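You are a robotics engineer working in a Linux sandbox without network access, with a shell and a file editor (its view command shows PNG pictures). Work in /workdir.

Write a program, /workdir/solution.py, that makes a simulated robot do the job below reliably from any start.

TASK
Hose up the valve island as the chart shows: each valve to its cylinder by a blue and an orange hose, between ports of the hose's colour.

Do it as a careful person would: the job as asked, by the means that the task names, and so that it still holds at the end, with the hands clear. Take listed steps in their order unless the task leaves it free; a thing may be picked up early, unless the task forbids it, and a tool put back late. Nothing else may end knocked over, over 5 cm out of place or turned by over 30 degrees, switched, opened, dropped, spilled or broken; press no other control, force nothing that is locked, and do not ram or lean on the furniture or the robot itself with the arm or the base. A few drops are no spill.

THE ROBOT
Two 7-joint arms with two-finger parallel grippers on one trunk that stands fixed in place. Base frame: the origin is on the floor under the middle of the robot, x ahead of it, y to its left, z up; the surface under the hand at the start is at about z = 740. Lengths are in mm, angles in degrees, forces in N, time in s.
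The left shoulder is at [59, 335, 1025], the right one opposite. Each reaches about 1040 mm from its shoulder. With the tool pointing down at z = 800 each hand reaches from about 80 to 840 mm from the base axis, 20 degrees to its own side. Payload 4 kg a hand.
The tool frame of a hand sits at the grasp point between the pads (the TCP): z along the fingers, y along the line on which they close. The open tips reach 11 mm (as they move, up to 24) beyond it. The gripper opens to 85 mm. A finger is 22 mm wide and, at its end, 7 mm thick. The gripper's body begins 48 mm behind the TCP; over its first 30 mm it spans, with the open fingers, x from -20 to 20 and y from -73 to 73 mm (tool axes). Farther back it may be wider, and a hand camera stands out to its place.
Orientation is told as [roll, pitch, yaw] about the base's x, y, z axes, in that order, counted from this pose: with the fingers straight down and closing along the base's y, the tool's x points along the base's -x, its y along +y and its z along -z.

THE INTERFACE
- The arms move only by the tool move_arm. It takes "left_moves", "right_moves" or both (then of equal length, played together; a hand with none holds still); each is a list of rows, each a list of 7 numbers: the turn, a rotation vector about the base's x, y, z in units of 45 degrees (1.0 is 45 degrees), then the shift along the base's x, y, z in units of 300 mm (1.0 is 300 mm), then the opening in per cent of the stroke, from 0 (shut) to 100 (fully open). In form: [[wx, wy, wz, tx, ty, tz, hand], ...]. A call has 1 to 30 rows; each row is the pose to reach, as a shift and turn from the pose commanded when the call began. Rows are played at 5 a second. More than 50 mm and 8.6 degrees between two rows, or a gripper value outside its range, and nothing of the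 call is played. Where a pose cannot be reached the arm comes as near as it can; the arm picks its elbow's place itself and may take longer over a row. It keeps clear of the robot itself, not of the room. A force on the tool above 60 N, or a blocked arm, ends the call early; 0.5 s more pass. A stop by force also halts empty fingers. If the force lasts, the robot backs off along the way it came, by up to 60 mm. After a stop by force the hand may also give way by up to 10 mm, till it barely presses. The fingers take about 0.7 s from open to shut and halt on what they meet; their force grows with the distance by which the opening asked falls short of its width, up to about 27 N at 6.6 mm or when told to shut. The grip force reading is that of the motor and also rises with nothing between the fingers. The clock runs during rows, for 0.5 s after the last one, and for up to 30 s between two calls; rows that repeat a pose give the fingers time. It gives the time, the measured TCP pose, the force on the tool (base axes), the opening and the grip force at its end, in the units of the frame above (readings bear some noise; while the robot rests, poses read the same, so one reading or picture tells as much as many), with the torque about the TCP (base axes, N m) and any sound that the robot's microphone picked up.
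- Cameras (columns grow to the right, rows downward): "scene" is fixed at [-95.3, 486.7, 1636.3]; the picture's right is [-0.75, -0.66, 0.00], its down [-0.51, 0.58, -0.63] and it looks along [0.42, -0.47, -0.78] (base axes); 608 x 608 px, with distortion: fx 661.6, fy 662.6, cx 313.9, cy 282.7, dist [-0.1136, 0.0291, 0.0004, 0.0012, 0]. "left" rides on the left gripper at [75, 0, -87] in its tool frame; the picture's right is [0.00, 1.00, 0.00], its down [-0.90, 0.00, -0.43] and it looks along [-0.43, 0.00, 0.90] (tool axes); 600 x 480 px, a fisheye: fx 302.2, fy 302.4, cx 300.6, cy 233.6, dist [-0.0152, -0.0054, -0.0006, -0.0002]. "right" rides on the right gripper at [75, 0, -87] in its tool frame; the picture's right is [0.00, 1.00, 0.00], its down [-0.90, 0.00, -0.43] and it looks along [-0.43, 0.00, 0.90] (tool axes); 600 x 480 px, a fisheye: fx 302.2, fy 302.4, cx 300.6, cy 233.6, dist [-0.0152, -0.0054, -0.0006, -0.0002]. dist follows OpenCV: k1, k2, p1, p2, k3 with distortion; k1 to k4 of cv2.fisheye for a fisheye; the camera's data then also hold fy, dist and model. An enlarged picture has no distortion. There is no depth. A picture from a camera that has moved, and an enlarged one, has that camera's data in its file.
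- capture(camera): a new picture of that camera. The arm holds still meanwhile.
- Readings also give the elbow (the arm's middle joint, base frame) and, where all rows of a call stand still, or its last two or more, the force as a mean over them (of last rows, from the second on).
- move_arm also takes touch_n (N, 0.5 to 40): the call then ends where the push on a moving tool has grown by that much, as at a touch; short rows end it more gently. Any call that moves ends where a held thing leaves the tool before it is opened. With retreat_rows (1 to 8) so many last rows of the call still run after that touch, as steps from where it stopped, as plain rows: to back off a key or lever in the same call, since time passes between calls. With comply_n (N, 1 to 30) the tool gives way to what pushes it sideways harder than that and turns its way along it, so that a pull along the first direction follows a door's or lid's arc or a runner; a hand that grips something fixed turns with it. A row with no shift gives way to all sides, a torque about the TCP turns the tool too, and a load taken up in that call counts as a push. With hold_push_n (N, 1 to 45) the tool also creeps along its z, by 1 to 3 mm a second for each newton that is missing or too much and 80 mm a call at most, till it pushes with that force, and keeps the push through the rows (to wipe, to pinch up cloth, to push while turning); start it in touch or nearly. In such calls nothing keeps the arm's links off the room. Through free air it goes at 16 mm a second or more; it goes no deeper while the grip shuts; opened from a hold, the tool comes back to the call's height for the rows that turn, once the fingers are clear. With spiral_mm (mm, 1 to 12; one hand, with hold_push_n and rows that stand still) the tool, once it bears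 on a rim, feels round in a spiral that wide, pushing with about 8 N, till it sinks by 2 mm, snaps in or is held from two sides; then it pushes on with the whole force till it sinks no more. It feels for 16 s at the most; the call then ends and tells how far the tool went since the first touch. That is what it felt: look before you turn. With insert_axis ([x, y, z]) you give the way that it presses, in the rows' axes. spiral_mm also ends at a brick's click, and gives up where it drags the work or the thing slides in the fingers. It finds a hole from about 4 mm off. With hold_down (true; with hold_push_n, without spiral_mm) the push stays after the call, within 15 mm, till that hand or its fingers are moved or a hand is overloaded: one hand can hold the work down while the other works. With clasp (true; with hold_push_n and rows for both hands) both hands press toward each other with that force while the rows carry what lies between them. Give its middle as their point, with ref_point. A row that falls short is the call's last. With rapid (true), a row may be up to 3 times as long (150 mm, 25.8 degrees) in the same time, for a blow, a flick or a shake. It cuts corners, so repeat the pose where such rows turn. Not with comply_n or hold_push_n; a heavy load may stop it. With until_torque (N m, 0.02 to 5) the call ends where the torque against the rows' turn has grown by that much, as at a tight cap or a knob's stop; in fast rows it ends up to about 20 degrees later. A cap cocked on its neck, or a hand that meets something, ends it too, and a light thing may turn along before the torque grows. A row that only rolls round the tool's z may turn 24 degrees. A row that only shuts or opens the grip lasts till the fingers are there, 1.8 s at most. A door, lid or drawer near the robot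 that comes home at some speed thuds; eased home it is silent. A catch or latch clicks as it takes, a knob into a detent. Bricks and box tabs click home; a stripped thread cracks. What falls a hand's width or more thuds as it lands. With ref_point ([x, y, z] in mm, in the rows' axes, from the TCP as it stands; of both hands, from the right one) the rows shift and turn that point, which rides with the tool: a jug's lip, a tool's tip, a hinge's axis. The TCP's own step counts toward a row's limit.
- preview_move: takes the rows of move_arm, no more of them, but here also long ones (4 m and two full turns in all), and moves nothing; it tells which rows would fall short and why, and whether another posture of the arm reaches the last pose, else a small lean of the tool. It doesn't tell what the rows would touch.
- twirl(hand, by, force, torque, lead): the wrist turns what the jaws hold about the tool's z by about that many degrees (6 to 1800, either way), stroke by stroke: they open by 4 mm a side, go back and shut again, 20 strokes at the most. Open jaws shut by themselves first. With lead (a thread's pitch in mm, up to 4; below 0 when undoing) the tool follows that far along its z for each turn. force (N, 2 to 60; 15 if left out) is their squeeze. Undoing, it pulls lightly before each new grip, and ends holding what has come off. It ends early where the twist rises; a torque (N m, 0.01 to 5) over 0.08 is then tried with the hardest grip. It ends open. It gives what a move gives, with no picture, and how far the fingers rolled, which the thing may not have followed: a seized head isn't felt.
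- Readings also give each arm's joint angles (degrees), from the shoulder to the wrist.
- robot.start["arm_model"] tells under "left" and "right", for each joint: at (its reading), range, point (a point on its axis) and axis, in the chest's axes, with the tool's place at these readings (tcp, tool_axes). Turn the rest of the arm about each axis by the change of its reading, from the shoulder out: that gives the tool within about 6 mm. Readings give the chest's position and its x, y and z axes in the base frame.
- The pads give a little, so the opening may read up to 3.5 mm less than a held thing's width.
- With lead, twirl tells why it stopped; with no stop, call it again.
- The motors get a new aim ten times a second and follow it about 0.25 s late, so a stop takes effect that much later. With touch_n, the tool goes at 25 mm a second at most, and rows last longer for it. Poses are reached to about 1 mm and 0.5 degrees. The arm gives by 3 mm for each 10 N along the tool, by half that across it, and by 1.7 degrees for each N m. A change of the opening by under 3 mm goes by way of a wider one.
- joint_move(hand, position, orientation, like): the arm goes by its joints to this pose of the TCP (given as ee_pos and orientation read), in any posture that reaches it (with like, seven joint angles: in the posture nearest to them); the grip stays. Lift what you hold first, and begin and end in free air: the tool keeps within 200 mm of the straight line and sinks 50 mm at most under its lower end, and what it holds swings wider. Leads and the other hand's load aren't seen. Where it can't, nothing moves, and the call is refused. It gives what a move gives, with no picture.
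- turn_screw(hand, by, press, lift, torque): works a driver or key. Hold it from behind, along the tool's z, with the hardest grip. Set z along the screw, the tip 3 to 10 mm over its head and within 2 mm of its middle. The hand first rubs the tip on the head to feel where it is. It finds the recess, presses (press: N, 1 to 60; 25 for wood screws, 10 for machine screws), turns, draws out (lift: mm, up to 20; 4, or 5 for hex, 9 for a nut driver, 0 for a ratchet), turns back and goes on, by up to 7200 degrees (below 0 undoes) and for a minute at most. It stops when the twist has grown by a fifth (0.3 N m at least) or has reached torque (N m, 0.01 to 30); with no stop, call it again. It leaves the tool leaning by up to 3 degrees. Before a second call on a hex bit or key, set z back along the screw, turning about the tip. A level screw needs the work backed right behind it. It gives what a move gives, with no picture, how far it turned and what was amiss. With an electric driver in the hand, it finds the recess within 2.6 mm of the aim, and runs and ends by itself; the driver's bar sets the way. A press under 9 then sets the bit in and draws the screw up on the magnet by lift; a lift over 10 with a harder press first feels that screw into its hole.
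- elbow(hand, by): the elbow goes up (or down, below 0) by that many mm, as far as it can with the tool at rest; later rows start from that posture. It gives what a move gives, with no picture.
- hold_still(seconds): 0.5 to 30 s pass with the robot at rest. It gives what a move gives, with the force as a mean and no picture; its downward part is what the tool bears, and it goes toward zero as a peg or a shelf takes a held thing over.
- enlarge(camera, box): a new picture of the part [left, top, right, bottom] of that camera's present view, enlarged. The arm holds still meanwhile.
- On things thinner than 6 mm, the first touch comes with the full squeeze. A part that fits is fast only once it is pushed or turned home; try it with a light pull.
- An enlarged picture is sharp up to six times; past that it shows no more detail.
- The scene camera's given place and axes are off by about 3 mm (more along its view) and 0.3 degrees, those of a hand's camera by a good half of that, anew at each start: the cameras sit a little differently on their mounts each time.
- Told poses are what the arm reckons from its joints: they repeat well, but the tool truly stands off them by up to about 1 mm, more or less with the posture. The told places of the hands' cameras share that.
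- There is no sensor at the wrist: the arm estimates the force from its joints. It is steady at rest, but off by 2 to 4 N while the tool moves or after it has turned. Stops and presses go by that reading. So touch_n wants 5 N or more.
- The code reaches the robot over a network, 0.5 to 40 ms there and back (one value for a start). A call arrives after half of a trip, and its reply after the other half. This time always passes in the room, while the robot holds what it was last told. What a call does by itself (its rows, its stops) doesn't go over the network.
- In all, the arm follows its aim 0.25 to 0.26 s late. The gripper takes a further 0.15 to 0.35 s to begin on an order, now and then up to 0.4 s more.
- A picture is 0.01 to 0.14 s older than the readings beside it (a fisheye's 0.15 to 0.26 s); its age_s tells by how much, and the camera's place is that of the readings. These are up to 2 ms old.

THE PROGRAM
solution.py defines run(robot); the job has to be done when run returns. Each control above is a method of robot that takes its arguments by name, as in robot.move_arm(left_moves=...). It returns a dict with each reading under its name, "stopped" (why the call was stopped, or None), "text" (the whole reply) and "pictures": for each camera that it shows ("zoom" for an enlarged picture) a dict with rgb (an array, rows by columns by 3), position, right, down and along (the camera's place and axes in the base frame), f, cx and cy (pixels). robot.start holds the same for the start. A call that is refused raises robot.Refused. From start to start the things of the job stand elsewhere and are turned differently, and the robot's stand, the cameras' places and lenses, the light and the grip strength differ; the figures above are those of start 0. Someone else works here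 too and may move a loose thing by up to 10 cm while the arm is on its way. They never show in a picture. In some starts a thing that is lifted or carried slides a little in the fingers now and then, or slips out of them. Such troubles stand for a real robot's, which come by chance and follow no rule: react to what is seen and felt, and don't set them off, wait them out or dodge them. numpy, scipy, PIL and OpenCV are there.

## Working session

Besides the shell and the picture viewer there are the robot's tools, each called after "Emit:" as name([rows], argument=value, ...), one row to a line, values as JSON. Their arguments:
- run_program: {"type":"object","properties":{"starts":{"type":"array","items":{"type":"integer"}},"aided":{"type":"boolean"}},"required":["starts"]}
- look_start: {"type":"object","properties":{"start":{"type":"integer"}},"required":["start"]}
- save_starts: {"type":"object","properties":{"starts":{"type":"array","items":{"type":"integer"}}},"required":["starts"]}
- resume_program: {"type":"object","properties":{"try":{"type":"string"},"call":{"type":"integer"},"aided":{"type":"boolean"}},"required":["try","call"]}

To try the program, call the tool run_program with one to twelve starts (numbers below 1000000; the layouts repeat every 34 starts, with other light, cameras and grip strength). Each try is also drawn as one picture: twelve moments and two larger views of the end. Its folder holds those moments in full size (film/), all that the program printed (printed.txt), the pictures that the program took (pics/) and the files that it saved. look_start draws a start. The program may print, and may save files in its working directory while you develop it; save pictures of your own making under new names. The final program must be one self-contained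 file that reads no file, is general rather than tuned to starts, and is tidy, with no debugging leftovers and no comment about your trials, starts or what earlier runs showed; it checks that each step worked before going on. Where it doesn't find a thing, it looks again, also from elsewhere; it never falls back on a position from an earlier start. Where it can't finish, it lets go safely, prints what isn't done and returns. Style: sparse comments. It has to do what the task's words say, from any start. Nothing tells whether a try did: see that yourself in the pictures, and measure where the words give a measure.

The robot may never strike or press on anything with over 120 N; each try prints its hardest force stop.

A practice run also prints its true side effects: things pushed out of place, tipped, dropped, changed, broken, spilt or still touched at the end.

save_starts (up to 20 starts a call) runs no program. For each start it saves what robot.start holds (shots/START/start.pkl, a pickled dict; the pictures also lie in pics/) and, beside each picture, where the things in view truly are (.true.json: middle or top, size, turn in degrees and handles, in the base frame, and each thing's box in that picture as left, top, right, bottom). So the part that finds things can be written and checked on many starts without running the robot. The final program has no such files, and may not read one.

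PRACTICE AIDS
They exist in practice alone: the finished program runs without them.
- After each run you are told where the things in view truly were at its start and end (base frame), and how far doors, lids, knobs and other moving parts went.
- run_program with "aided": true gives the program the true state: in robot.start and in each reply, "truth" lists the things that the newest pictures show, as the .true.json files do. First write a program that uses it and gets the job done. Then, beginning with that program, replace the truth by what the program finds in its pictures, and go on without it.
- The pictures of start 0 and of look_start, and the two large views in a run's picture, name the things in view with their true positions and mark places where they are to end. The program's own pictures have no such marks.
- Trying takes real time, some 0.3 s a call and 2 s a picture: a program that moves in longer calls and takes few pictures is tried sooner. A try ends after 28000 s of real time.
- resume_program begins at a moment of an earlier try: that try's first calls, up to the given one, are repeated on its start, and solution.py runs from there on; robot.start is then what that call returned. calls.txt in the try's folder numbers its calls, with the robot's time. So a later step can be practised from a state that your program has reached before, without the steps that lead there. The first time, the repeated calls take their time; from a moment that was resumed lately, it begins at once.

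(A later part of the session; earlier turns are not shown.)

```bash
cd /workdir; cat src/h_job.py | tail -n +321; cat src/z_rec.py
```

```text
        """The hold as the hand's camera shows it; the given one where the picture is unclear."""
        (p, r), planned = self.rig.pose(task.hand), task.hold
        centre, axes = p + r @ planned.centre, planned.axes @ r.T
        outline = Outline(self.rig.look(task.hand, centre + 12 * axes[0], 42), task.plug.colour, centre)
        if not outline.found:
            return hold
        x = [*(axes @ (outline.middle - centre)), 0, 0, CORNERS]
        x, misfit = refine([outline], lambda x: centre + held_marks(np.insert(x, 4, 0)) @ axes, x)
        # The camera looks along the plug's back, so that it tells little about a shift in that direction.
        seen = Hold(planned.centre + [x[0], x[1], 0.4 * np.clip(x[2] - 2, -2, 1)] @ planned.axes, planned.axis, planned.back)
        return seen if misfit < 0.3 and (hold is planned or norm(seen.centre - hold.centre) > 2) else hold

    def press_home(self, task, middle, unloaded):
        """Lets go of a plug that is in its port and presses on its shoulders with the fingertips."""
        rig, hand = self.rig, task.hand
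        tips, top = Hold(CORNER, task.hold.axis, task.hold.back), level(middle) + (self.bench.top + BODY) * UP - task.back
        over = tips.pose(top + 9 * UP, -UP, task.back)
        rig.grip(hand, 27.0)
        rig.move(hand, [over], step=10)
        rig.grip(hand, 9.5)
        rig.bear_down(hand, over[1], unloaded, 24.0, 0.0)
        rig.move(hand, [raised(rig.pose(hand), 6)])

    def seat(self, task, hold):
        """From over the task's port, puts the held plug in and lets go of it; tells whether it snapped in."""
        rig, hand, across, misses = self.rig, task.hand, np.cross(UP, task.back), self.misses[task.hand]
        # A hand tends to find the ports as far to one side as it has found them so far.
        bias = sum(misses) / (len(misses) + 0.5)
        port = self.bench.port(task.port) + bias * across
        rig.sounds = ""
        if rig.width(hand) < task.width - 1:
            # A plug that rolls from its corners onto its flats also moves toward the palm.
            hold = Hold(hold.centre + 2 * hold.back, hold.axis, hold.back)

        def offset():
            return rig.pose(hand)[0] + rig.pose(hand)[1] @ hold.centre - port

        def entered():
            return offset()[2] - BODY / 2 < STEM - 4.5 and abs(offset() @ across) < 3.4

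        for spiral in (5, 8):
            hold = self.in_hand(task, hold)
            _, high, low, seated, away = hold.insertion(port, task.back)
            if rig.move(hand, [high, low], step=8, touch_n=12) is None:
                unloaded = rig.force(hand)
                rig.move(hand, [raised(seated, 2)], step=3, touch_n=7)
                if self.holds(hand) and not entered():
                    rig.call("move_arm", **{hand + "_moves": rig.rows(hand, [rig.pose(hand)] * 5)},
                             hold_push_n=9, spiral_mm=spiral, insert_axis=[0, 0, -1])
                if entered():
                    break
            if not self.holds(hand):
                return False
            rig.move(hand, [raised(rig.pose(hand), high[0][2] - rig.pose(hand)[0][2])], step=8)
        else:
            return False
        if self.holds(hand):
            rig.bear_down(hand, seated[1], unloaded, 18.0, 3.0)
        if "snap" in rig.sounds:
            misses.append(np.clip(bias + offset() @ across, -3, 3))
        else:
            self.press_home(task, port, unloaded)
        if "snap" not in rig.sounds:
            return False
        self.bench.filled.add(task.port)
        self.seated[task.port] = task
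        rig.grip(hand, 27.0)
        rig.move(hand, [raised(away, rig.pose(hand)[0][2] - seated[0][2])], step=15)
        self.withdraw(hand)
        return True

    def take_out(self, task):
        """From near the task's port, takes the plug that is in it back to where it was picked up."""
        rig, hand = self.rig, task.hand
        _, high, _, seated, away = task.hold.insertion(self.bench.port(task.port), task.back)
        if not self.holds(hand, PINCHED):
            rig.grip(hand, 27.0)
            rig.move(hand, [away], step=15)
            rig.move(hand, [raised(seated, 2)], step=10, touch_n=15)
            rig.grip(hand, 0.0)
            rig.move(hand, [high], step=8)
        if self.holds(hand, PINCHED):
            self.bench.filled.discard(task.port)
        self.put_back(hand, task.passed)

    def plug_in(self, task):
        """Does the task; tells whether the plug then sits in its port."""
        hand, taken = task.hand, self.grasp(task)
        self.failed.append(task)
        if taken is None:
            return False
        task.passed, task.width, hold = [taken, raised(taken, 30)], self.rig.width(hand), self.in_hand(task, task.hold)
        legs = [hold.path([leg]) for leg in task.lift + task.way] + [hold.insertion(self.bench.port(task.port), task.back)[:2]]
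        if not self.carry(hand, legs, task.passed):
            self.put_back(hand, task.passed)
            return False
        if not self.seat(task, hold):
            self.take_out(task)
            return False
        self.failed.pop()
        return True

    def undo(self, task):
        """Goes back to the task's port by the way that it took, and takes the plug out again."""
        rig, hand = self.rig, task.hand
        self.use(hand)
        rig.opening[hand] = 27.0
        if self.plan.go(hand, raised(task.passed[0], 200), task.posture) and rig.glide(hand, task.passed[2:-2]) is None:
            self.take_out(task)
            self.failed.append(task)
        self.bench.filled -= self.empty_ports()

    def survey(self, colour):
        """Looks over the table until it has seen the plugs of all loose hoses, or at least those of the colour."""
        bench, sight, side = self.bench, Sight(self.bench), 1 if colour == "blue" else -1
        spots = [(-125, 450), (-125, 150), (-125, -150), (-125, -450), (130, 400), (130, 0), (130, -400)]
        for across in (bench.ahead, bench.left, unit(bench.ahead + bench.left)):
            for k, (ahead, left) in enumerate(spots):
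                self.look_at(sight, bench.world(ahead, left * side - 20, 0), across)
                unseen = {c: 2 * len(bench.missing(c)) - sum(p.colour == c and p.resting for p in sight.plugs) for c in COLOURS}
                if k >= 1 and max(unseen.values()) <= 0 or k >= 3 and unseen[colour] <= 0:
                    return sight
            if any(p.colour == colour for p in sight.plugs):
                return sight
        raise GiveUp(f"no loose {colour} hose was found")

    def plan_draw(self, sight, spot, own):
        """The best way to draw a hose that lies near the spot away by its far plug; own is the hose to leave."""
        bench, tasks = self.bench, []
        for plug in sight.plugs:
            if not plug.resting or not 190 < norm(level(plug.centre - spot)) < 410 or norm(own - plug.centre).min() < 30:
                continue
            hose = trace_hose(sight.views, plug, bench.table)[0]
            gap = norm(level(np.vstack([hose, far_end(hose)]) - spot)).min()
            ahead, left, _ = bench.local(plug.centre)
            goal = np.clip(bench.local(spot)[1] + np.sign(left) * (HANGING + 90), -600, 600)
            if gap < ROOM + 8 and abs(goal) > abs(left) + 40:
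                places = np.array([bench.world(v, goal, 0) for v in range(-230, -30, 20)])
                costs = crowding(places, without(bench.clutter, plug, hose)) + np.abs(bench.local(places)[:, 0] - ahead) / 30
                tasks.append(self.plan_shift(plug, spot, places, costs + gap / 10))
        return cheapest(tasks)

    def plan_turn_aside(self, plug, hose):
        """The best way to lay a plug that cannot be taken as it lies in the open, with its hose along the plate."""
        bench, pivot = self.bench, hose[len(hose) // 2]
        places = np.array([bench.world(v, u, 0) for v in (-150, -190) for u in range(-480, 481, 30)])
        askew = (unit(level(places - pivot)) @ bench.ahead) ** 2
        return self.plan_shift(plug, pivot, places, crowding(places, without(bench.clutter, plug, hose)) + 8 * askew)

    def first_end(self, ports):
        """Puts one plug of a loose hose into one of the two ports; gives the task that did."""
        bench, colour, draws = self.bench, ports[0][1], 0
        for _ in range(16):
            sight, options = self.survey(colour), []
            self.lying = [p for p in sight.plugs if p.colour == colour]
            for plug in self.lying:
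                hose, goals = trace_hose(sight.views, plug, bench.table)[0], []
                for order in (ports, ports[::-1]):
                    places, costs, angles = self.landings(*order)
                    costs = costs + crowding(places, without(bench.clutter, plug, hose)) + 50 * (angles < 10)
                    goals += [(sight.hindrance(plug) + costs[i], order, places[i]) for i in best_apart(costs, places, 2, 50)]
                options.append((min(goal[0] for goal in goals), plug, hose, goals))
            task = None
            for least, plug, hose, goals in sorted(options, key=lambda option: option[0]):
                if task is None or task.cost > least + 3:
                    task = cheapest([task, self.plan_first(plug, far_end(hose), goals)])
            if task and task.cost < 30:
                hose = next(option[2] for option in options if option[1] is task.plug)
                others = without(bench.clutter, task.plug, hose)
                room = clearance(task.rest, others)
                draw = draws < 3 and room < ROOM and self.plan_draw(sight, task.rest, hose)
                if draw:
                    draws += 1
                    self.shift(draw)
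                elif self.plug_in(task):
                    bench.clutter = others
                    return task
            else:
                task = cheapest(self.plan_turn_aside(plug, hose) for _, plug, hose, _ in options)
                if task is None:
                    raise GiveUp(f"no loose {colour} hose lies within reach")
                self.shift(task)
        raise GiveUp(f"no {colour} plug could be put in")

    def find_free_end(self, first, expected, alone):
        """The loose plug whose hose leads to the first port, with that hose and the sight; None if in doubt."""
        bench, sight, anchor = self.bench, Sight(self.bench), self.bench.port(first)
        top = anchor + (BODY + COLLAR) * UP
        around = [anchor + v * bench.ahead + u * bench.left for v in (-170, 70) for u in (-140, 140)]
        spots = [expected + 0.3 * (anchor - expected)] + sorted(around, key=lambda p: norm(p - expected))
        for spot, limit in zip(spots, (3, 5, 5, 5, 7)):
            self.look_at(sight, spot, unit(np.cross(spot - anchor, UP)))
            found = []
            for plug in sight.plugs:
                if plug.colour == first[1] and norm(plug.tail - top) < HOSE:
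                    hose, tint = trace_hose(sight.views, plug, bench.table)
                    miss = norm(hose[-12:] - top).min()
                    flat = tint.mean() > 0.85 and hose[:, 2].max() < bench.table + 25
                    old = any(norm(plug.centre - p.centre) < 12 and plug.axis @ p.axis > 0.9 for p in self.lying)
                    doubt = min(miss, 150) / 50 + 3 * flat + 4 * old + norm(level(plug.centre - expected)) / 100
                    found.append((doubt - 20 * alone, plug, hose))
            found.sort(key=lambda f: f[0])
            if found and found[0][0] < limit and all(f[0] > found[0][0] + 1.5 for f in found[1:]):
                return *found[0][1:], sight
        return None

    def second_end(self, first, second, expected, alone):
        """Puts the free plug of the hose that sits in the first port into the second; tells whether it did."""
        bench = self.bench
        for _ in range(7):
            found = self.find_free_end(first, expected, alone)
            if found is None:
                return False
            plug, hose, sight = found
            bench.clutter = without(bench.clutter, plug, hose)
            task = self.plan_second(plug, first, second, sight.hindrance(plug))
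            if task is None or task.cost > 10:
                places, costs, _ = self.landings(first, second)
                anchor = level(bench.port(first))
                places = np.vstack([anchor + (places - anchor) * k for k in (1.0, 0.93, 0.86)])
                costs = np.concatenate([costs, costs + 1, costs + 3]) + 2 * crowding(places, bench.clutter, 42)
                shift = self.plan_shift(plug, anchor, places, costs + 50 * (bench.local(places)[:, 0] > -110))
                task = task if task and (shift is None or task.cost < shift.cost + 6) else shift
            if task is None:
                return False
            if task.port is None:
                expected = task.rest if self.shift(task) else plug.centre
                continue
            if self.plug_in(task):
                return True
            expected = plug.centre
        return False

    def lay_hose(self, ports):
        """Joins two ports by a hose of their colour."""
        bench, colour = self.bench, ports[0][1]
        for _ in range(4):
            task = next((self.seated[port] for port in ports if port in bench.filled), None) or self.first_end(ports)
            if self.second_end(task.port, ports[task.port == ports[0]], task.rest, len(bench.missing(colour)) == 1):
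                self.failed = []
                return
            # Lifting the first plug out again draws the other one free, wherever it lies.
            self.undo(task)
        raise GiveUp(f"the free end of a {colour} hose could not be put in")

    def work(self):
        self.plan.choose_parking()
        self.find_ports()
        self.measure_ports()
        self.read_chart()
        for _ in range(3):
            for ports in self.bench.missing():
                self.lay_hose(ports)
            self.bench.filled -= self.empty_ports()
            if not self.bench.missing():
                return
        raise GiveUp("plugs keep coming out of their ports")

    def clear_hands(self):
        """Sets down whatever a hand still holds and takes both hands out of the way."""
        for hand in HANDS:
            if self.bench and self.rig.opening[hand] < 20:
                p, r = self.rig.pose(hand)
                self.let_go(hand, (level(p) + (self.bench.table + 25) * UP, r))
        for hand in HANDS if self.plan.parked else ():
            self.plan.park(hand)

    def report(self):
        bench = self.bench
        if not bench or not bench.hoses:
            print("No hose has been laid.")
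            return
        for (first, colour), (second, _) in bench.missing():
            print(f"The {colour} hose between ports {first + 1} and {second + 1} from the left has not been laid.")


def run(robot):
    job = Job(robot)
    try:
        job.work()
    except Exception as reason:
        print("Not done:", reason)
        job.report()
    job.clear_hands()

import json as _js, traceback as _tb
class _Rec:
    def __init__(s, robot):
        s._r = robot; s.Refused = robot.Refused; s.start = robot.start; s.log = [("start", {}, s._pack(robot.start))]; s.t = 0
    def _pack(s, d):
        d = dict(d)
        d['pictures'] = {c: {k: v for k, v in p.items() if k != 'rgb'} for c, p in d.get('pictures', {}).items()}
        if 'time_s' in d: d['text'] = '\n'.join(l for l in d['text'].split('\n') if not l.startswith(('left_', 'right_', 'chest', 'time_s')))
        return d
    def __getattr__(s, name):
        def f(**kw):
            if s.t > CAP and not _state[2]: _state[2] = 1; raise GiveUp('dev cap')
            try: r = getattr(s._r, name)(**kw)
            except s.Refused as e:
                s.log.append((name, kw, str(e))); dbg('   REFUSED', name, str(e)[:200]); raise
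            s.log.append((name, {k: (len(v) if k.endswith('moves') else v) for k, v in kw.items()}, s._pack(r))); s.t = r.get('time_s', s.t); _state[0] = len(s.log) - 1; _state[1] = s.t
            F = max([norm(r[h + '_wrist_force']) for h in HANDS if h + '_wrist_force' in r] + [0])
            if F > 30: dbg('   FORCE', F)
            if 'spiral_mm' in kw: dbg('felt', r.get('heard'))
            if r.get('heard') and 'snap' not in str(r['heard']): dbg('   HEARD', r['heard'])
            return r
        return f
_state = [0, 0, 0]; CAP = 3000
def dbg(*a):
    np.set_printoptions(precision=1, suppress=True, linewidth=220)
    print('[%d %.0fs]' % tuple(_state[:2]), *[round(float(x), 2) if isinstance(x, (float, np.floating)) else x for x in a], file=open('dbg.txt', 'a'))
_run = run
def run(robot):
    r = _Rec(robot)
    try: _run(r)
    finally: _js.dump(r.log, open('log.json', 'w'), default=lambda o: o.tolist())
def _hook(cls, name, before=None, after=None):
    old = getattr(cls, name)
    def new(*a, **k):
        if before: before(*a)
        try: out = old(*a, **k)
        except Exception:
            if name == 'work': dbg(_tb.format_exc())
            raise
        if after: after(out, *a)
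        return out
    setattr(cls, name, new)
_cal = calibrate
def calibrate(*a):
    out = _cal(*a); dbg('calibration', out[2]); return out
_hook(Job, 'work')
_hook(Job, 'measure_ports', None, lambda o, j: dbg('bench', j.bench.origin, j.bench.table))
_hook(Job, 'read_chart', None, lambda o, j: dbg('hoses', j.bench.hoses))
_hook(Job, 'plug_in', lambda j, t: dbg('LEAD' if len(t.lift) > 1 else 'TRAIL', t.hand, t.port, j.bench.local(t.plug.centre), 'rest', j.bench.local(t.rest), 'back', bearing(t.back), t.cost, SLANTED.index(t.hold)),
      lambda o, j, t: dbg('   obs done' if o else '   obs FAILED'))
_hook(Job, 'shift', lambda j, t: dbg('SHIFT', t.hand, j.bench.local(t.plug.centre), j.bench.local(t.rest), t.cost), lambda o, j, t: o or dbg('   shift FAILED'))
_hook(Job, 'undo', lambda j, t: dbg('START OVER'))
_hook(Job, 'grasp', None, lambda o, j, t: dbg('grasp', j.rig.width(t.hand)) if o else dbg('NO GRASP', 'cramped' if t.cramped else ''))
_hook(Job, 'look_closely', None, lambda o, j, t: dbg('close', o[1].centre - t.plug.centre, o[1].resting) if o[1] else dbg('NOT THERE'))
_hook(Job, 'in_hand', None, lambda o, j, t, h: dbg('in hand', t.hold.axes @ (o.centre - t.hold.centre), j.rig.width(t.hand)))
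_hook(Job, 'carry', None, lambda o, j, h, *a: o or dbg('CARRY STOP', j.rig.width(h), j.bench.local(j.rig.pose(h)[0])))
_hook(Job, 'seat', None, lambda o, j, t, h: dbg('seat', o, np.array(j.misses[t.hand][-1:])))
_hook(Job, 'press_home', lambda *a: dbg('thumb'))
_hook(Job, 'take_out', lambda *a: dbg('take out'))
_hook(Job, 'let_go', lambda j, h, p: dbg('let go', j.rig.width(h)))
_hook(Job, 'survey', None, lambda o, j, c: dbg('survey', [(p.colour[0], *j.bench.local(p.centre).round().astype(int).tolist()) for p in o.plugs]))
_hook(Job, 'find_free_end', None, lambda o, j, f, e, a: dbg('free end', j.bench.local(o[0].centre), o[0].axis, 'off', norm(level(o[0].centre - e))) if o else dbg('NO FREE END'))
_hook(Job, 'empty_ports', None, lambda o, j: dbg('empty', o, 'still missing', j.bench.missing()))
_hook(Rig, 'play', None, lambda o, r, h, *a: o == 'fell short' and dbg('   FELL SHORT', h, r.pose(h)[0] - a[1][0]))
```

```bash
cd /workdir; cat src/c_ports.py src/d_plan.py
```

```text
class Grid:
    """A level raster in which rows run against ahead and columns against left."""

    def __init__(self, origin, ahead, ahead_span, left_span, size):
        self.origin, self.ahead, self.left = level(origin), ahead, np.cross(UP, ahead)
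        self.top, self.edge, self.size = ahead_span[1], left_span[1], size
        self.shape = (int(np.ptp(ahead_span) / size), int(np.ptp(left_span) / size))

    def point(self, rows, columns, z):
        a = self.top - np.asarray(rows, float)[..., None] * self.size
        b = self.edge - np.asarray(columns, float)[..., None] * self.size
        return self.origin + a * self.ahead + b * self.left + z * UP

    def points(self, z):
        return self.point(*np.indices(self.shape), z)


def peaks(score, least, apart):
    top = (score == ndimage.maximum_filter(score, apart)) & (score > least)
    found = []
    for at in sorted(np.argwhere(top), key=lambda at: -score[tuple(at)]):
        if all(norm(at - other) > apart / 2 for other in found):
            found.append(at)
    return found


def find_rings(view, colour, z):
    """Middles of the coloured rings that the view shows at height z."""
    grid = Grid(np.zeros(3), heading(0), (300, 900), (-750, 450), 1.0)
    tint = view.sample(view.tint(colour), grid.points(z))
    r = np.hypot(*np.mgrid[-15:16, -15:16])
    zones = (r > RING_INNER + 0.5) & (r < RING_OUTER - 0.5), r < RING_INNER - 2, (r > RING_OUTER + 2) & (r < 15)
    ring, hole, outside = (cv2.filter2D(tint, -1, (zone / zone.sum()).astype(np.float32)) for zone in zones)
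    score = np.minimum(ring - hole, ring - 2 * outside)
    return [grid.point(*at, z) for at in peaks(score, 0.15, 21)]


def ring_middle(view, colour, guess):
    """Middle of the ring near guess, or None unless all of the ring shows."""
    angles = np.radians(np.arange(0, 360, 10))
    spokes = np.stack([np.cos(angles), np.sin(angles), 0 * angles], -1)
    radii = np.arange(2.5, 14.5, 0.25)
    for _ in range(5):
        points = guess + spokes[:, None] * radii[:, None]
        tint = view.sample(view.tint(colour), points)
        height = tint.max(1)
        if height.min() < 0.3 or not view.shows(points).all():
            return None
        weight = np.clip(tint - 0.35 * height[:, None], 0, None)
        radius = weight @ radii / weight.sum(1)
        shift = 2 * (radius[:, None] * spokes).mean(0)
        guess = guess + shift
    if radius.std() > 0.6 or abs(radius.mean() - (RING_INNER + RING_OUTER) / 2) > 1.3:
        return None
    return guess


def shows_empty(view, colour, port):
    middle = ring_middle(view, colour, port)
    hole = np.array([r * heading(a) for r in (1.5, 3.5) for a in range(0, 360, 30)])
    return middle is not None and view.sample(view.tint(colour), middle + hole).max() < 0.4


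def find_port_pairs(views, z):
    """The (orange, blue) port pairs that stand in one line, from left to right."""
    rings = {}
    for colour in COLOURS:
        groups = []
        for p in (p for view in views for p in find_rings(view, colour, z)):
            group = next((g for g in groups if norm(g[0] - p) < 15), None)
            groups.append([p]) if group is None else group.append(p)
        rings[colour] = [np.mean(g, 0) for g in groups]
    pairs = np.array([(o, b) for o in rings["orange"] for b in rings["blue"]
                      if abs(norm(b - o) - ROW_GAP) < 5]).reshape(-1, 2, 3)
    best = pairs[:0]
    for a, b in itertools.combinations(pairs, 2):
        ahead = unit(np.cross(a[0] - b[0], UP))
        ahead *= np.sign(ahead @ (a[1] - a[0]))
        line = pairs[(np.abs((pairs[:, 0] - a[0]) @ ahead) < 6) & (unit(pairs[:, 1] - pairs[:, 0]) @ ahead > 0.97)]
        best = max(best, line, key=len)
    return best[np.argsort(-best[:, 0, 1])]


def calibrate(views, pairs):
    """Fits the ports and both cameras' mounts to the views (hand, view); gives them and each port's count."""
    ports = pairs.reshape(-1, 3).copy()
    n = len(ports)
    fix = np.zeros((2, 6))
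    for _ in range(3):
        seen = []
        for hand, view in views:
            fixed = View(view.picture, view.tool, fix[HANDS.index(hand)])
            middles = [ring_middle(fixed, PAIR[i % 2], p) for i, p in enumerate(ports)]
            index = [i for i, m in enumerate(middles) if m is not None]
            seen.append((index, fixed.pixel(np.reshape([middles[i] for i in index], (-1, 3)))))

        def unpack(x):
            return np.column_stack([x[:2 * n].reshape(n, 2), np.full(n, x[2 * n])]), x[2 * n + 1:].reshape(-1, 6)

        def misfit(x):
            places, shifts = unpack(x)
            sizes = [(norm(places[1::2] - places[::2]).mean() - ROW_GAP) / 0.01, (places[0, 2] - TABLE - BLOCK_HEIGHT) / 0.6]
            out = [sizes, (shifts[:2] / [1.5, 1.5, 1.5, 0.2, 0.2, 0.2]).ravel(),
                   (shifts[2:] / [0.4, 0.4, 0.4, 0.06, 0.06, 0.06]).ravel(), (places - ports).ravel() / 30]
            for k, ((hand, view), (index, pixels)) in enumerate(zip(views, seen)):
                moved = View(view.picture, view.tool, shifts[HANDS.index(hand)] + shifts[2 + k])
                out.append((moved.pixel(places[index]) - pixels).ravel() / 0.25)
            return np.concatenate(out)

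        guess = np.concatenate([ports[:, :2].ravel(), ports[:1, 2], fix.ravel(), np.zeros(6 * len(views))])
        guess = least_squares(misfit, guess, method="lm").x
        fit = least_squares(misfit, guess, loss="soft_l1", f_scale=2.0, x_scale="jac", max_nfev=15)
        ports, shifts = unpack(fit.x)
        fix = shifts[:2]
    counts = np.bincount([i for index, _ in seen for i in index], minlength=n)
    return ports.reshape(-1, 2, 3), dict(zip(HANDS, fix)), counts


def box_distance(points, low, high):
    """Signed distance from the points to the nearest of the boxes."""
    out = np.maximum(low - points[..., None, :], points[..., None, :] - high)
    return (norm(np.maximum(out, 0)) + np.minimum(out.max(-1), 0)).min(-1)


def finger_reach(opening):
    return 24.0 - 13.0 * (max(opening - 10.0, 0.0) / 75.0) ** 2


def hand_balls(opening):
    """The hand as balls (x, y, z, radius) in the tool frame."""
    y, tip = opening / 2, finger_reach(opening)
    half = [(x, y + 3.5, tip - back, 3.5) for x in (-7.5, 0, 7.5) for back in (3.5, 11, 19)]
    half += [(x, y + 7, tip - back, 7) for x in (-5, 5) for back in (27, 37)]
    half += [(0, y + 13, tip - 52, 14), (0, 0.5 * y + 20, -52, 21), (0, 0.3 * y + 46, -68, 19), (55, 25, -165, 32)]
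    middle = [(0, 0, -92, 42), (0, 0, -125, 42), (83, 0, -99, 25), (60, 0, -115, 25), (-52, 0, -115, 28)]
    middle += [(0, 0, z, 50) for z in (-170, -220, -270, -310)]
    return np.array(half + [(a, -b, c, r) for a, b, c, r in half] + middle, float)


class Bench:
    """The plate with its ports and what stands around it; local axes are ahead, left and up."""

    def __init__(self, pairs):
        self.pairs = pairs
        flat = (pairs - pairs.mean(0))[..., :2].reshape(-1, 2)
        left = np.linalg.svd(flat)[2][0]
        self.left = np.append(left * np.sign(left[1]), 0.0)
        self.ahead = np.cross(self.left, UP)
        self.axes = np.array([self.ahead, self.left, UP])
        across = pairs[:, 0] @ self.left
        first = int(np.argmin(across[:-2] - across[2:]))
        self.valves = [first, first + 1, first + 2]
        self.origin = level(pairs[first + 1, 0])
        self.top = pairs[..., 2].mean()
        self.table = self.top - BLOCK_HEIGHT
        self.hoses, self.filled, self.chart, self.clutter = [], set(), None, np.zeros((0, 3))

    def local(self, points):
        return (np.asarray(points, float) - self.origin) @ self.axes.T

    def world(self, ahead, left, z):
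        return self.origin + np.array([ahead, left, z]) @ self.axes

    def port(self, key):
        return self.pairs[key[0], PAIR.index(key[1])]

    def side(self, first, second):
        return np.sign((self.port(second) - self.port(first)) @ self.left)

    def solid_distance(self, points):
        u = self.local(self.pairs[:, 0])[:, 1]
        boxes = [(-53, u.min() - 50, 0, 66, u.max() + 52, self.table + PLATE_HEIGHT)]
        boxes += [(-36, left - 30, 0, 82, left + 30, self.top) for left in u]
        for ahead, left, _ in (self.local(self.port(key)) for key in self.filled):
            boxes.append((ahead - 8, left - 8, 0, ahead + 8, left + 8, self.top + BODY + COLLAR))
        boxes, p = np.array(boxes), self.local(points)
        ahead, left, height = p[..., 0], p[..., 1], p[..., 2] - self.table
        chart = np.maximum(np.maximum(0.89 * (80 - ahead) + 0.45 * height, height - 285), np.abs(left) - 450)
        return np.min([box_distance(p, boxes[:, :3], boxes[:, 3:]), height, chart, 800 - left, 440 - ahead], 0)

    def missing(self, colour=None):
        """The hoses, each as its two ports, that are still to be laid."""
        return [ports for ports in self.hoses if not self.filled.issuperset(ports) and colour in (None, ports[0][1])]

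    def arch(self, ports):
        a, b = (self.port(key) + (BODY + COLLAR) * UP for key in ports)
        t = np.linspace(0, np.pi, 30)[:, None]
        rise = np.sqrt(max(HOSE ** 2 - norm(b - a) ** 2, 0)) * 0.4
        return a + (b - a) * (1 - np.cos(t)) / 2 + rise * np.sin(t) * UP

    def arch_distance(self, points):
        arches = [self.arch(ports) for ports in self.hoses if self.filled.issuperset(ports)]
        return cKDTree(np.vstack(arches)).query(points)[0] if arches else np.full(points.shape[:-1], 1e3)


class Planner:
    """Rates paths of a hand by how the arm would follow them, and takes the arm to where they begin."""

    TRUNK = (np.array([[-85, -425, 820], [-70, -70, 0], [-20, -35, 0], [-90, -170, 1480]], float),
             np.array([[145, 425, 897], [90, 70, 897], [60, 35, 1500], [150, 170, 1800]], float))
    COMFORT = np.array([55.0, 15.0, 35.0, 12.0, 25.0, 15.0, 25.0])

    def __init__(self, rig):
        self.rig, self.bench = rig, None
        start = rig.robot.start
        self.arms = {h: Arm(start["arm_model"][h], start) for h in HANDS}
        self.seeds = np.random.default_rng(0).uniform(-1, 1, (120, 7)) * [120, 60, 120, 30, 170, 100, 170]
        self.seeds += [0, 25, 0, 95, 0, 0, 0]
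        self.parked = {}

    def limbs(self, hand, q):
        """Points along the upper arm, the forearm and the hand."""
        tcp, _, points, _ = self.arms[hand].forward(q)
        t = np.array([0.25, 0.5, 0.75, 1.0])[:, None]
        ends = points[:, 1], points[:, 3], points[:, 5], tcp + 0.2 * (points[:, 5] - tcp)
        return np.concatenate([a[:, None] + (b - a)[:, None] * t for a, b in zip(ends, ends[1:])], 1)

    def strain(self, hand, q, other=None):
        """The cost of postures: joints near their ends and links near things."""
        arm, peer = self.arms[hand], HANDS[hand == "left"]
        margin = np.minimum(q - arm.low, arm.high - q)
        limbs = self.limbs(hand, q)
        peer_limbs = self.limbs(peer, (self.rig.joints(peer) if other is None else other)[None])[0]
        posts = np.array([self.arms[h].points[1] - z * UP for h in HANDS for z in (0, 80)])
        own = np.concatenate([limbs[:, :4], np.broadcast_to(posts, (len(q), 4, 3))], 1)
        gaps = [box_distance(limbs[:, 1:], *self.TRUNK).min(1) - 55,
                norm(limbs[:, :, None] - peer_limbs).min((1, 2)) - 135,
                norm(limbs[:, 7:, None] - own[:, None]).min((1, 2)) - 115]
        if self.bench:
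            gaps.append(self.bench.solid_distance(limbs[:, :9]).min(1) - 65)
        gap = np.min(gaps, 0)
        cost = (np.maximum(1 - margin / self.COMFORT, 0) ** 2).sum(1) * 10 + np.maximum(1 - gap / 50, 0) ** 2 * 10
        cost += np.maximum(1150 - limbs[:, 3, 2], 0) / 40
        return np.where((margin.min(1) < 1) | (gap < 0), np.inf, cost)

    def postures(self, hand, pose):
        """Different postures of the arm that reach the pose."""
        seeds = np.vstack([self.rig.joints(hand), self.seeds])
        q, short = self.arms[hand].approach(seeds, *pose, rounds=22)
        kept = []
        for one in q[short < 1]:
            if all(np.abs(one - other).max() > 18 for other in kept):
                kept.append(one)
        return np.array(kept).reshape(-1, 7)

    @staticmethod
    def sampled(paths, step=35.0, swing=7.0):
        """Paths with equally many waypoints as arrays of finely spaced poses."""
        p = np.array([[pose[0] for pose in path] for path in paths])
        r = np.array([[pose[1] for pose in path] for path in paths])
        places, turns = [p[:, 0]], [r[:, 0]]
        for k in range(p.shape[1] - 1):
            shift = p[:, k + 1] - p[:, k]
            w = Rotation.from_matrix(r[:, k + 1] @ r[:, k].transpose(0, 2, 1)).as_rotvec(degrees=True)
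            n = int(np.ceil(max(norm(shift).max() / step, norm(w).max() / swing, 1)))
            for t in np.arange(1, n + 1) / n:
                places.append(p[:, k] + t * shift)
                turns.append(Rotation.from_rotvec(t * w, degrees=True).as_matrix() @ r[:, k])
        return np.stack(places, 1), np.stack(turns, 1)

    def hand_cost(self, paths, opening):
        """Per path, the cost of the hand's nearness to solid things and to laid hoses."""
        if self.bench is None:
            return np.zeros(len(paths))
        p, r = self.sampled(paths, 15.0)
        balls = hand_balls(opening)
        centres = p[:, :, None] + np.einsum("nkij,bj->nkbi", r, balls[:, :3])
        gap = np.array([(self.bench.solid_distance(c) - balls[:, 3]).min() for c in centres])
        brush = np.maximum(8 - (self.bench.arch_distance(centres) - balls[:, 3]).min((1, 2)), 0)
        return np.where(gap < 0, np.inf, brush ** 2 / 60)

    def follow(self, hand, paths, q, which, other=None):
        """Runs posture q[i] along paths[which[i]]; gives the costs and the last postures."""
        p, r = self.sampled(paths)
        q, worst = q.copy(), np.zeros(len(q))
        for k in range(p.shape[1]):
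            live = np.flatnonzero(np.isfinite(worst))
            if not len(live):
                break
            new, short = self.arms[hand].approach(q[live], p[which[live], k], r[which[live], k])
            jump = np.maximum(np.abs(new - q[live]).max(1) - 15, 0) / 4
            cost = np.where(short > 6, np.inf, self.strain(hand, new, other) + jump)
            q[live], worst[live] = new, np.maximum(worst[live], cost)
        return worst, q

    def choose(self, hand, opening, beginning, endings, extra):
        """The best (cost, index of the ending, first posture) for paths that begin alike; None if there is none."""
        other, base = self.parked[HANDS[hand == "left"]], self.hand_cost([beginning], opening)[0]
        starts = self.postures(hand, beginning[0]) if np.isfinite(base) else []
        if not len(starts):
            return None
        early, middles = self.follow(hand, [beginning], starts, np.zeros(len(starts), int), other)
        paths = [beginning[-1:] + ending for ending in endings]
        which, first = np.indices((len(paths), len(starts))).reshape(2, -1)[:, np.tile(np.isfinite(early), len(paths))]
        if not len(which):
            return None
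        late, _ = self.follow(hand, paths, middles[first], which, other)
        total = base + np.maximum(early[first], late) + np.array(extra)[which]
        total += np.abs(starts[first] - self.rig.joints(hand)).max(1) / 200
        best, tried = (np.inf,), set()
        for i in np.argsort(total):
            if total[i] < best[0] and which[i] not in tried:
                tried.add(which[i])
                cost = total[i] + self.hand_cost([paths[which[i]]], opening)[0]
                best = min(best, (cost, which[i], starts[first[i]]), key=lambda b: b[0])
        return best if len(best) > 1 else None

    def direct(self, hand, paths):
        """Costs and last postures for following each path from where the arm is."""
        paths = [[self.rig.pose(hand)] + list(path) for path in paths]
        q = np.tile(self.rig.joints(hand), (len(paths), 1))
        worst, q = self.follow(hand, paths, q, np.arange(len(paths)))
        return worst + self.hand_cost(paths, self.rig.opening[hand]), q

    def swing_is_clear(self, hand, start, goal):
        q = start + np.linspace(0, 1, 25)[:, None] * (goal - start)
        tcp, tool, _, _ = self.arms[hand].forward(q)
        limbs = self.limbs(hand, q)
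        if self.bench is None:
            return True
        balls = hand_balls(self.rig.opening[hand])
        centres = tcp[:, None] + np.einsum("kij,bj->kbi", tool, balls[:, :3])
        gap = np.minimum(self.bench.solid_distance(centres), self.bench.arch_distance(centres)) - balls[:, 3]
        return gap[1:].min() > 10 and self.bench.solid_distance(limbs).min() > 62

    def swing(self, hand, q, pose=None):
        """Takes the arm to posture q by its joints."""
        if not self.swing_is_clear(hand, self.rig.joints(hand), q):
            return False
        p, r = pose or [x[0] for x in self.arms[hand].forward(q[None])[:2]]
        angles = Rotation.from_matrix(r @ DOWN_POSE).as_euler("xyz", degrees=True)
        try:
            self.rig.call("joint_move", hand=hand, position=p.tolist(), orientation=angles.tolist(), like=q.tolist())
        except self.rig.robot.Refused:
            return False
        return norm(self.rig.pose(hand)[0] - p) < 8

    def swing_in_two(self, hand, q, pose=None):
        """Like swing, but some of the joints turn before the others."""
        start = self.rig.joints(hand)
        halts = start + np.array(list(itertools.product((0, 1), repeat=7))[2:-2]) * (q - start)
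        tcp = self.arms[hand].forward(np.vstack([start, q, halts]))[0]
        cost = self.strain(hand, halts) + (norm(tcp[2:] - tcp[0]) ** 2 + norm(tcp[2:] - tcp[1]) ** 2) / 1e5
        clear = (halts[i] for i in np.argsort(cost) if np.isfinite(cost[i])
                 and self.swing_is_clear(hand, start, halts[i]) and self.swing_is_clear(hand, halts[i], q))
        return any(self.swing(hand, halt) and self.swing(hand, q, pose) for halt in itertools.islice(clear, 4))

    def go(self, hand, pose, posture=None):
        """Takes an empty hand through free air to the pose, in that posture if one is given."""
        cost, q = self.direct(hand, [[pose]])
        if cost[0] < 6 and (posture is None or np.abs(q[0] - posture).max() < 8):
            if self.rig.move(hand, [pose], step=48, swing=8.3) is None:
                return True
        if posture is None:
            q = self.postures(hand, pose)
            cost = self.strain(hand, q) + np.abs(q - self.rig.joints(hand)).max(1) / 60 if len(q) else []
            choices = [q[i] for i in np.argsort(cost)[:4] if np.isfinite(cost[i])]
        else:
            choices = [posture]
        if any(self.swing(hand, q, pose) for q in choices):
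            return True
        if choices and self.park(hand):
            return any(self.swing(hand, q, pose) for q in choices) or self.swing_in_two(hand, choices[0], pose)
        return False

    def choose_parking(self):
        for hand in HANDS:
            pose = np.array([300.0, 410.0 * SIDE[hand], 1220.0]), attitude(180)
            q = self.postures(hand, pose)
            self.parked[hand] = q[np.argmin(np.abs(q[:, 2:5:2]).sum(1) + np.abs(q[:, 0]) + np.abs(q[:, 6]))]

    def is_parked(self, hand):
        return np.abs(self.rig.joints(hand) - self.parked[hand]).max() < 25

    def park(self, hand):
        """Takes the hand up and to its own side, out of the other's way."""
        goal = self.parked[hand]
        if self.is_parked(hand) or self.swing(hand, goal):
            return True
        p, r = (x[0] for x in self.arms[hand].forward(goal[None])[:2])
        here, tool = self.rig.pose(hand)
        upright = attitude(bearing(tool[:, 1]) - 90)
        ways = [[(np.array([*at[:2], max(here[2], z)]), turned)]
                for z in (1100, 1200) for at in (here, (here + p) / 2, p) for turned in (tool, upright)]
        costs, ends = self.direct(hand, ways)
        for i in np.argsort(costs):
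            if np.isfinite(costs[i]) and self.swing_is_clear(hand, ends[i], goal):
                self.rig.move(hand, ways[i], step=48)
                break
        if self.swing(hand, goal) or self.swing_in_two(hand, goal):
            return True
        q = self.postures(hand, (p, r))
        return any(self.swing(hand, one, (p, r)) for one in q[np.isfinite(self.strain(hand, q))][:4])

    def viewing_pose(self, hand, eye, target, yaw):
        """The pose from which the camera at eye has the target in the part that the fingers leave free."""
        picture = self.rig.robot.start["pictures"][hand]
        start = self.rig.start_pose[hand]
        mount = start[1].T @ (picture["position"] - start[0])
        sight = start[1].T @ unit(picture["along"] - 0.33 * np.array(picture["down"]))
        r = attitude(yaw)
        r = Rotation.align_vectors([unit(target - eye)], [r @ sight])[0].as_matrix() @ r
        return eye - r @ mount, r

    def view_from(self, hand, eyes, target, yaws=range(0, 360, 30)):
        """Takes the hand's camera to the first of the eyes that it can reach, aimed at the target."""
        for eye in eyes:
            poses = [self.viewing_pose(hand, eye, target, yaw) for yaw in yaws]
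            poses.sort(key=lambda pose: norm(between(pose[1], self.rig.pose(hand)[1])))
            cost = self.direct(hand, [[pose] for pose in poses])[0] + np.arange(len(poses)) * 0.5
            best = int(np.argmin(cost))
            order = [best] if cost[best] < 6 else range(len(poses))
            free = self.hand_cost([[pose] for pose in poses], self.rig.opening[hand]) == 0
            if any(free[i] and self.go(hand, poses[i]) for i in order):
                return True
        return False
```

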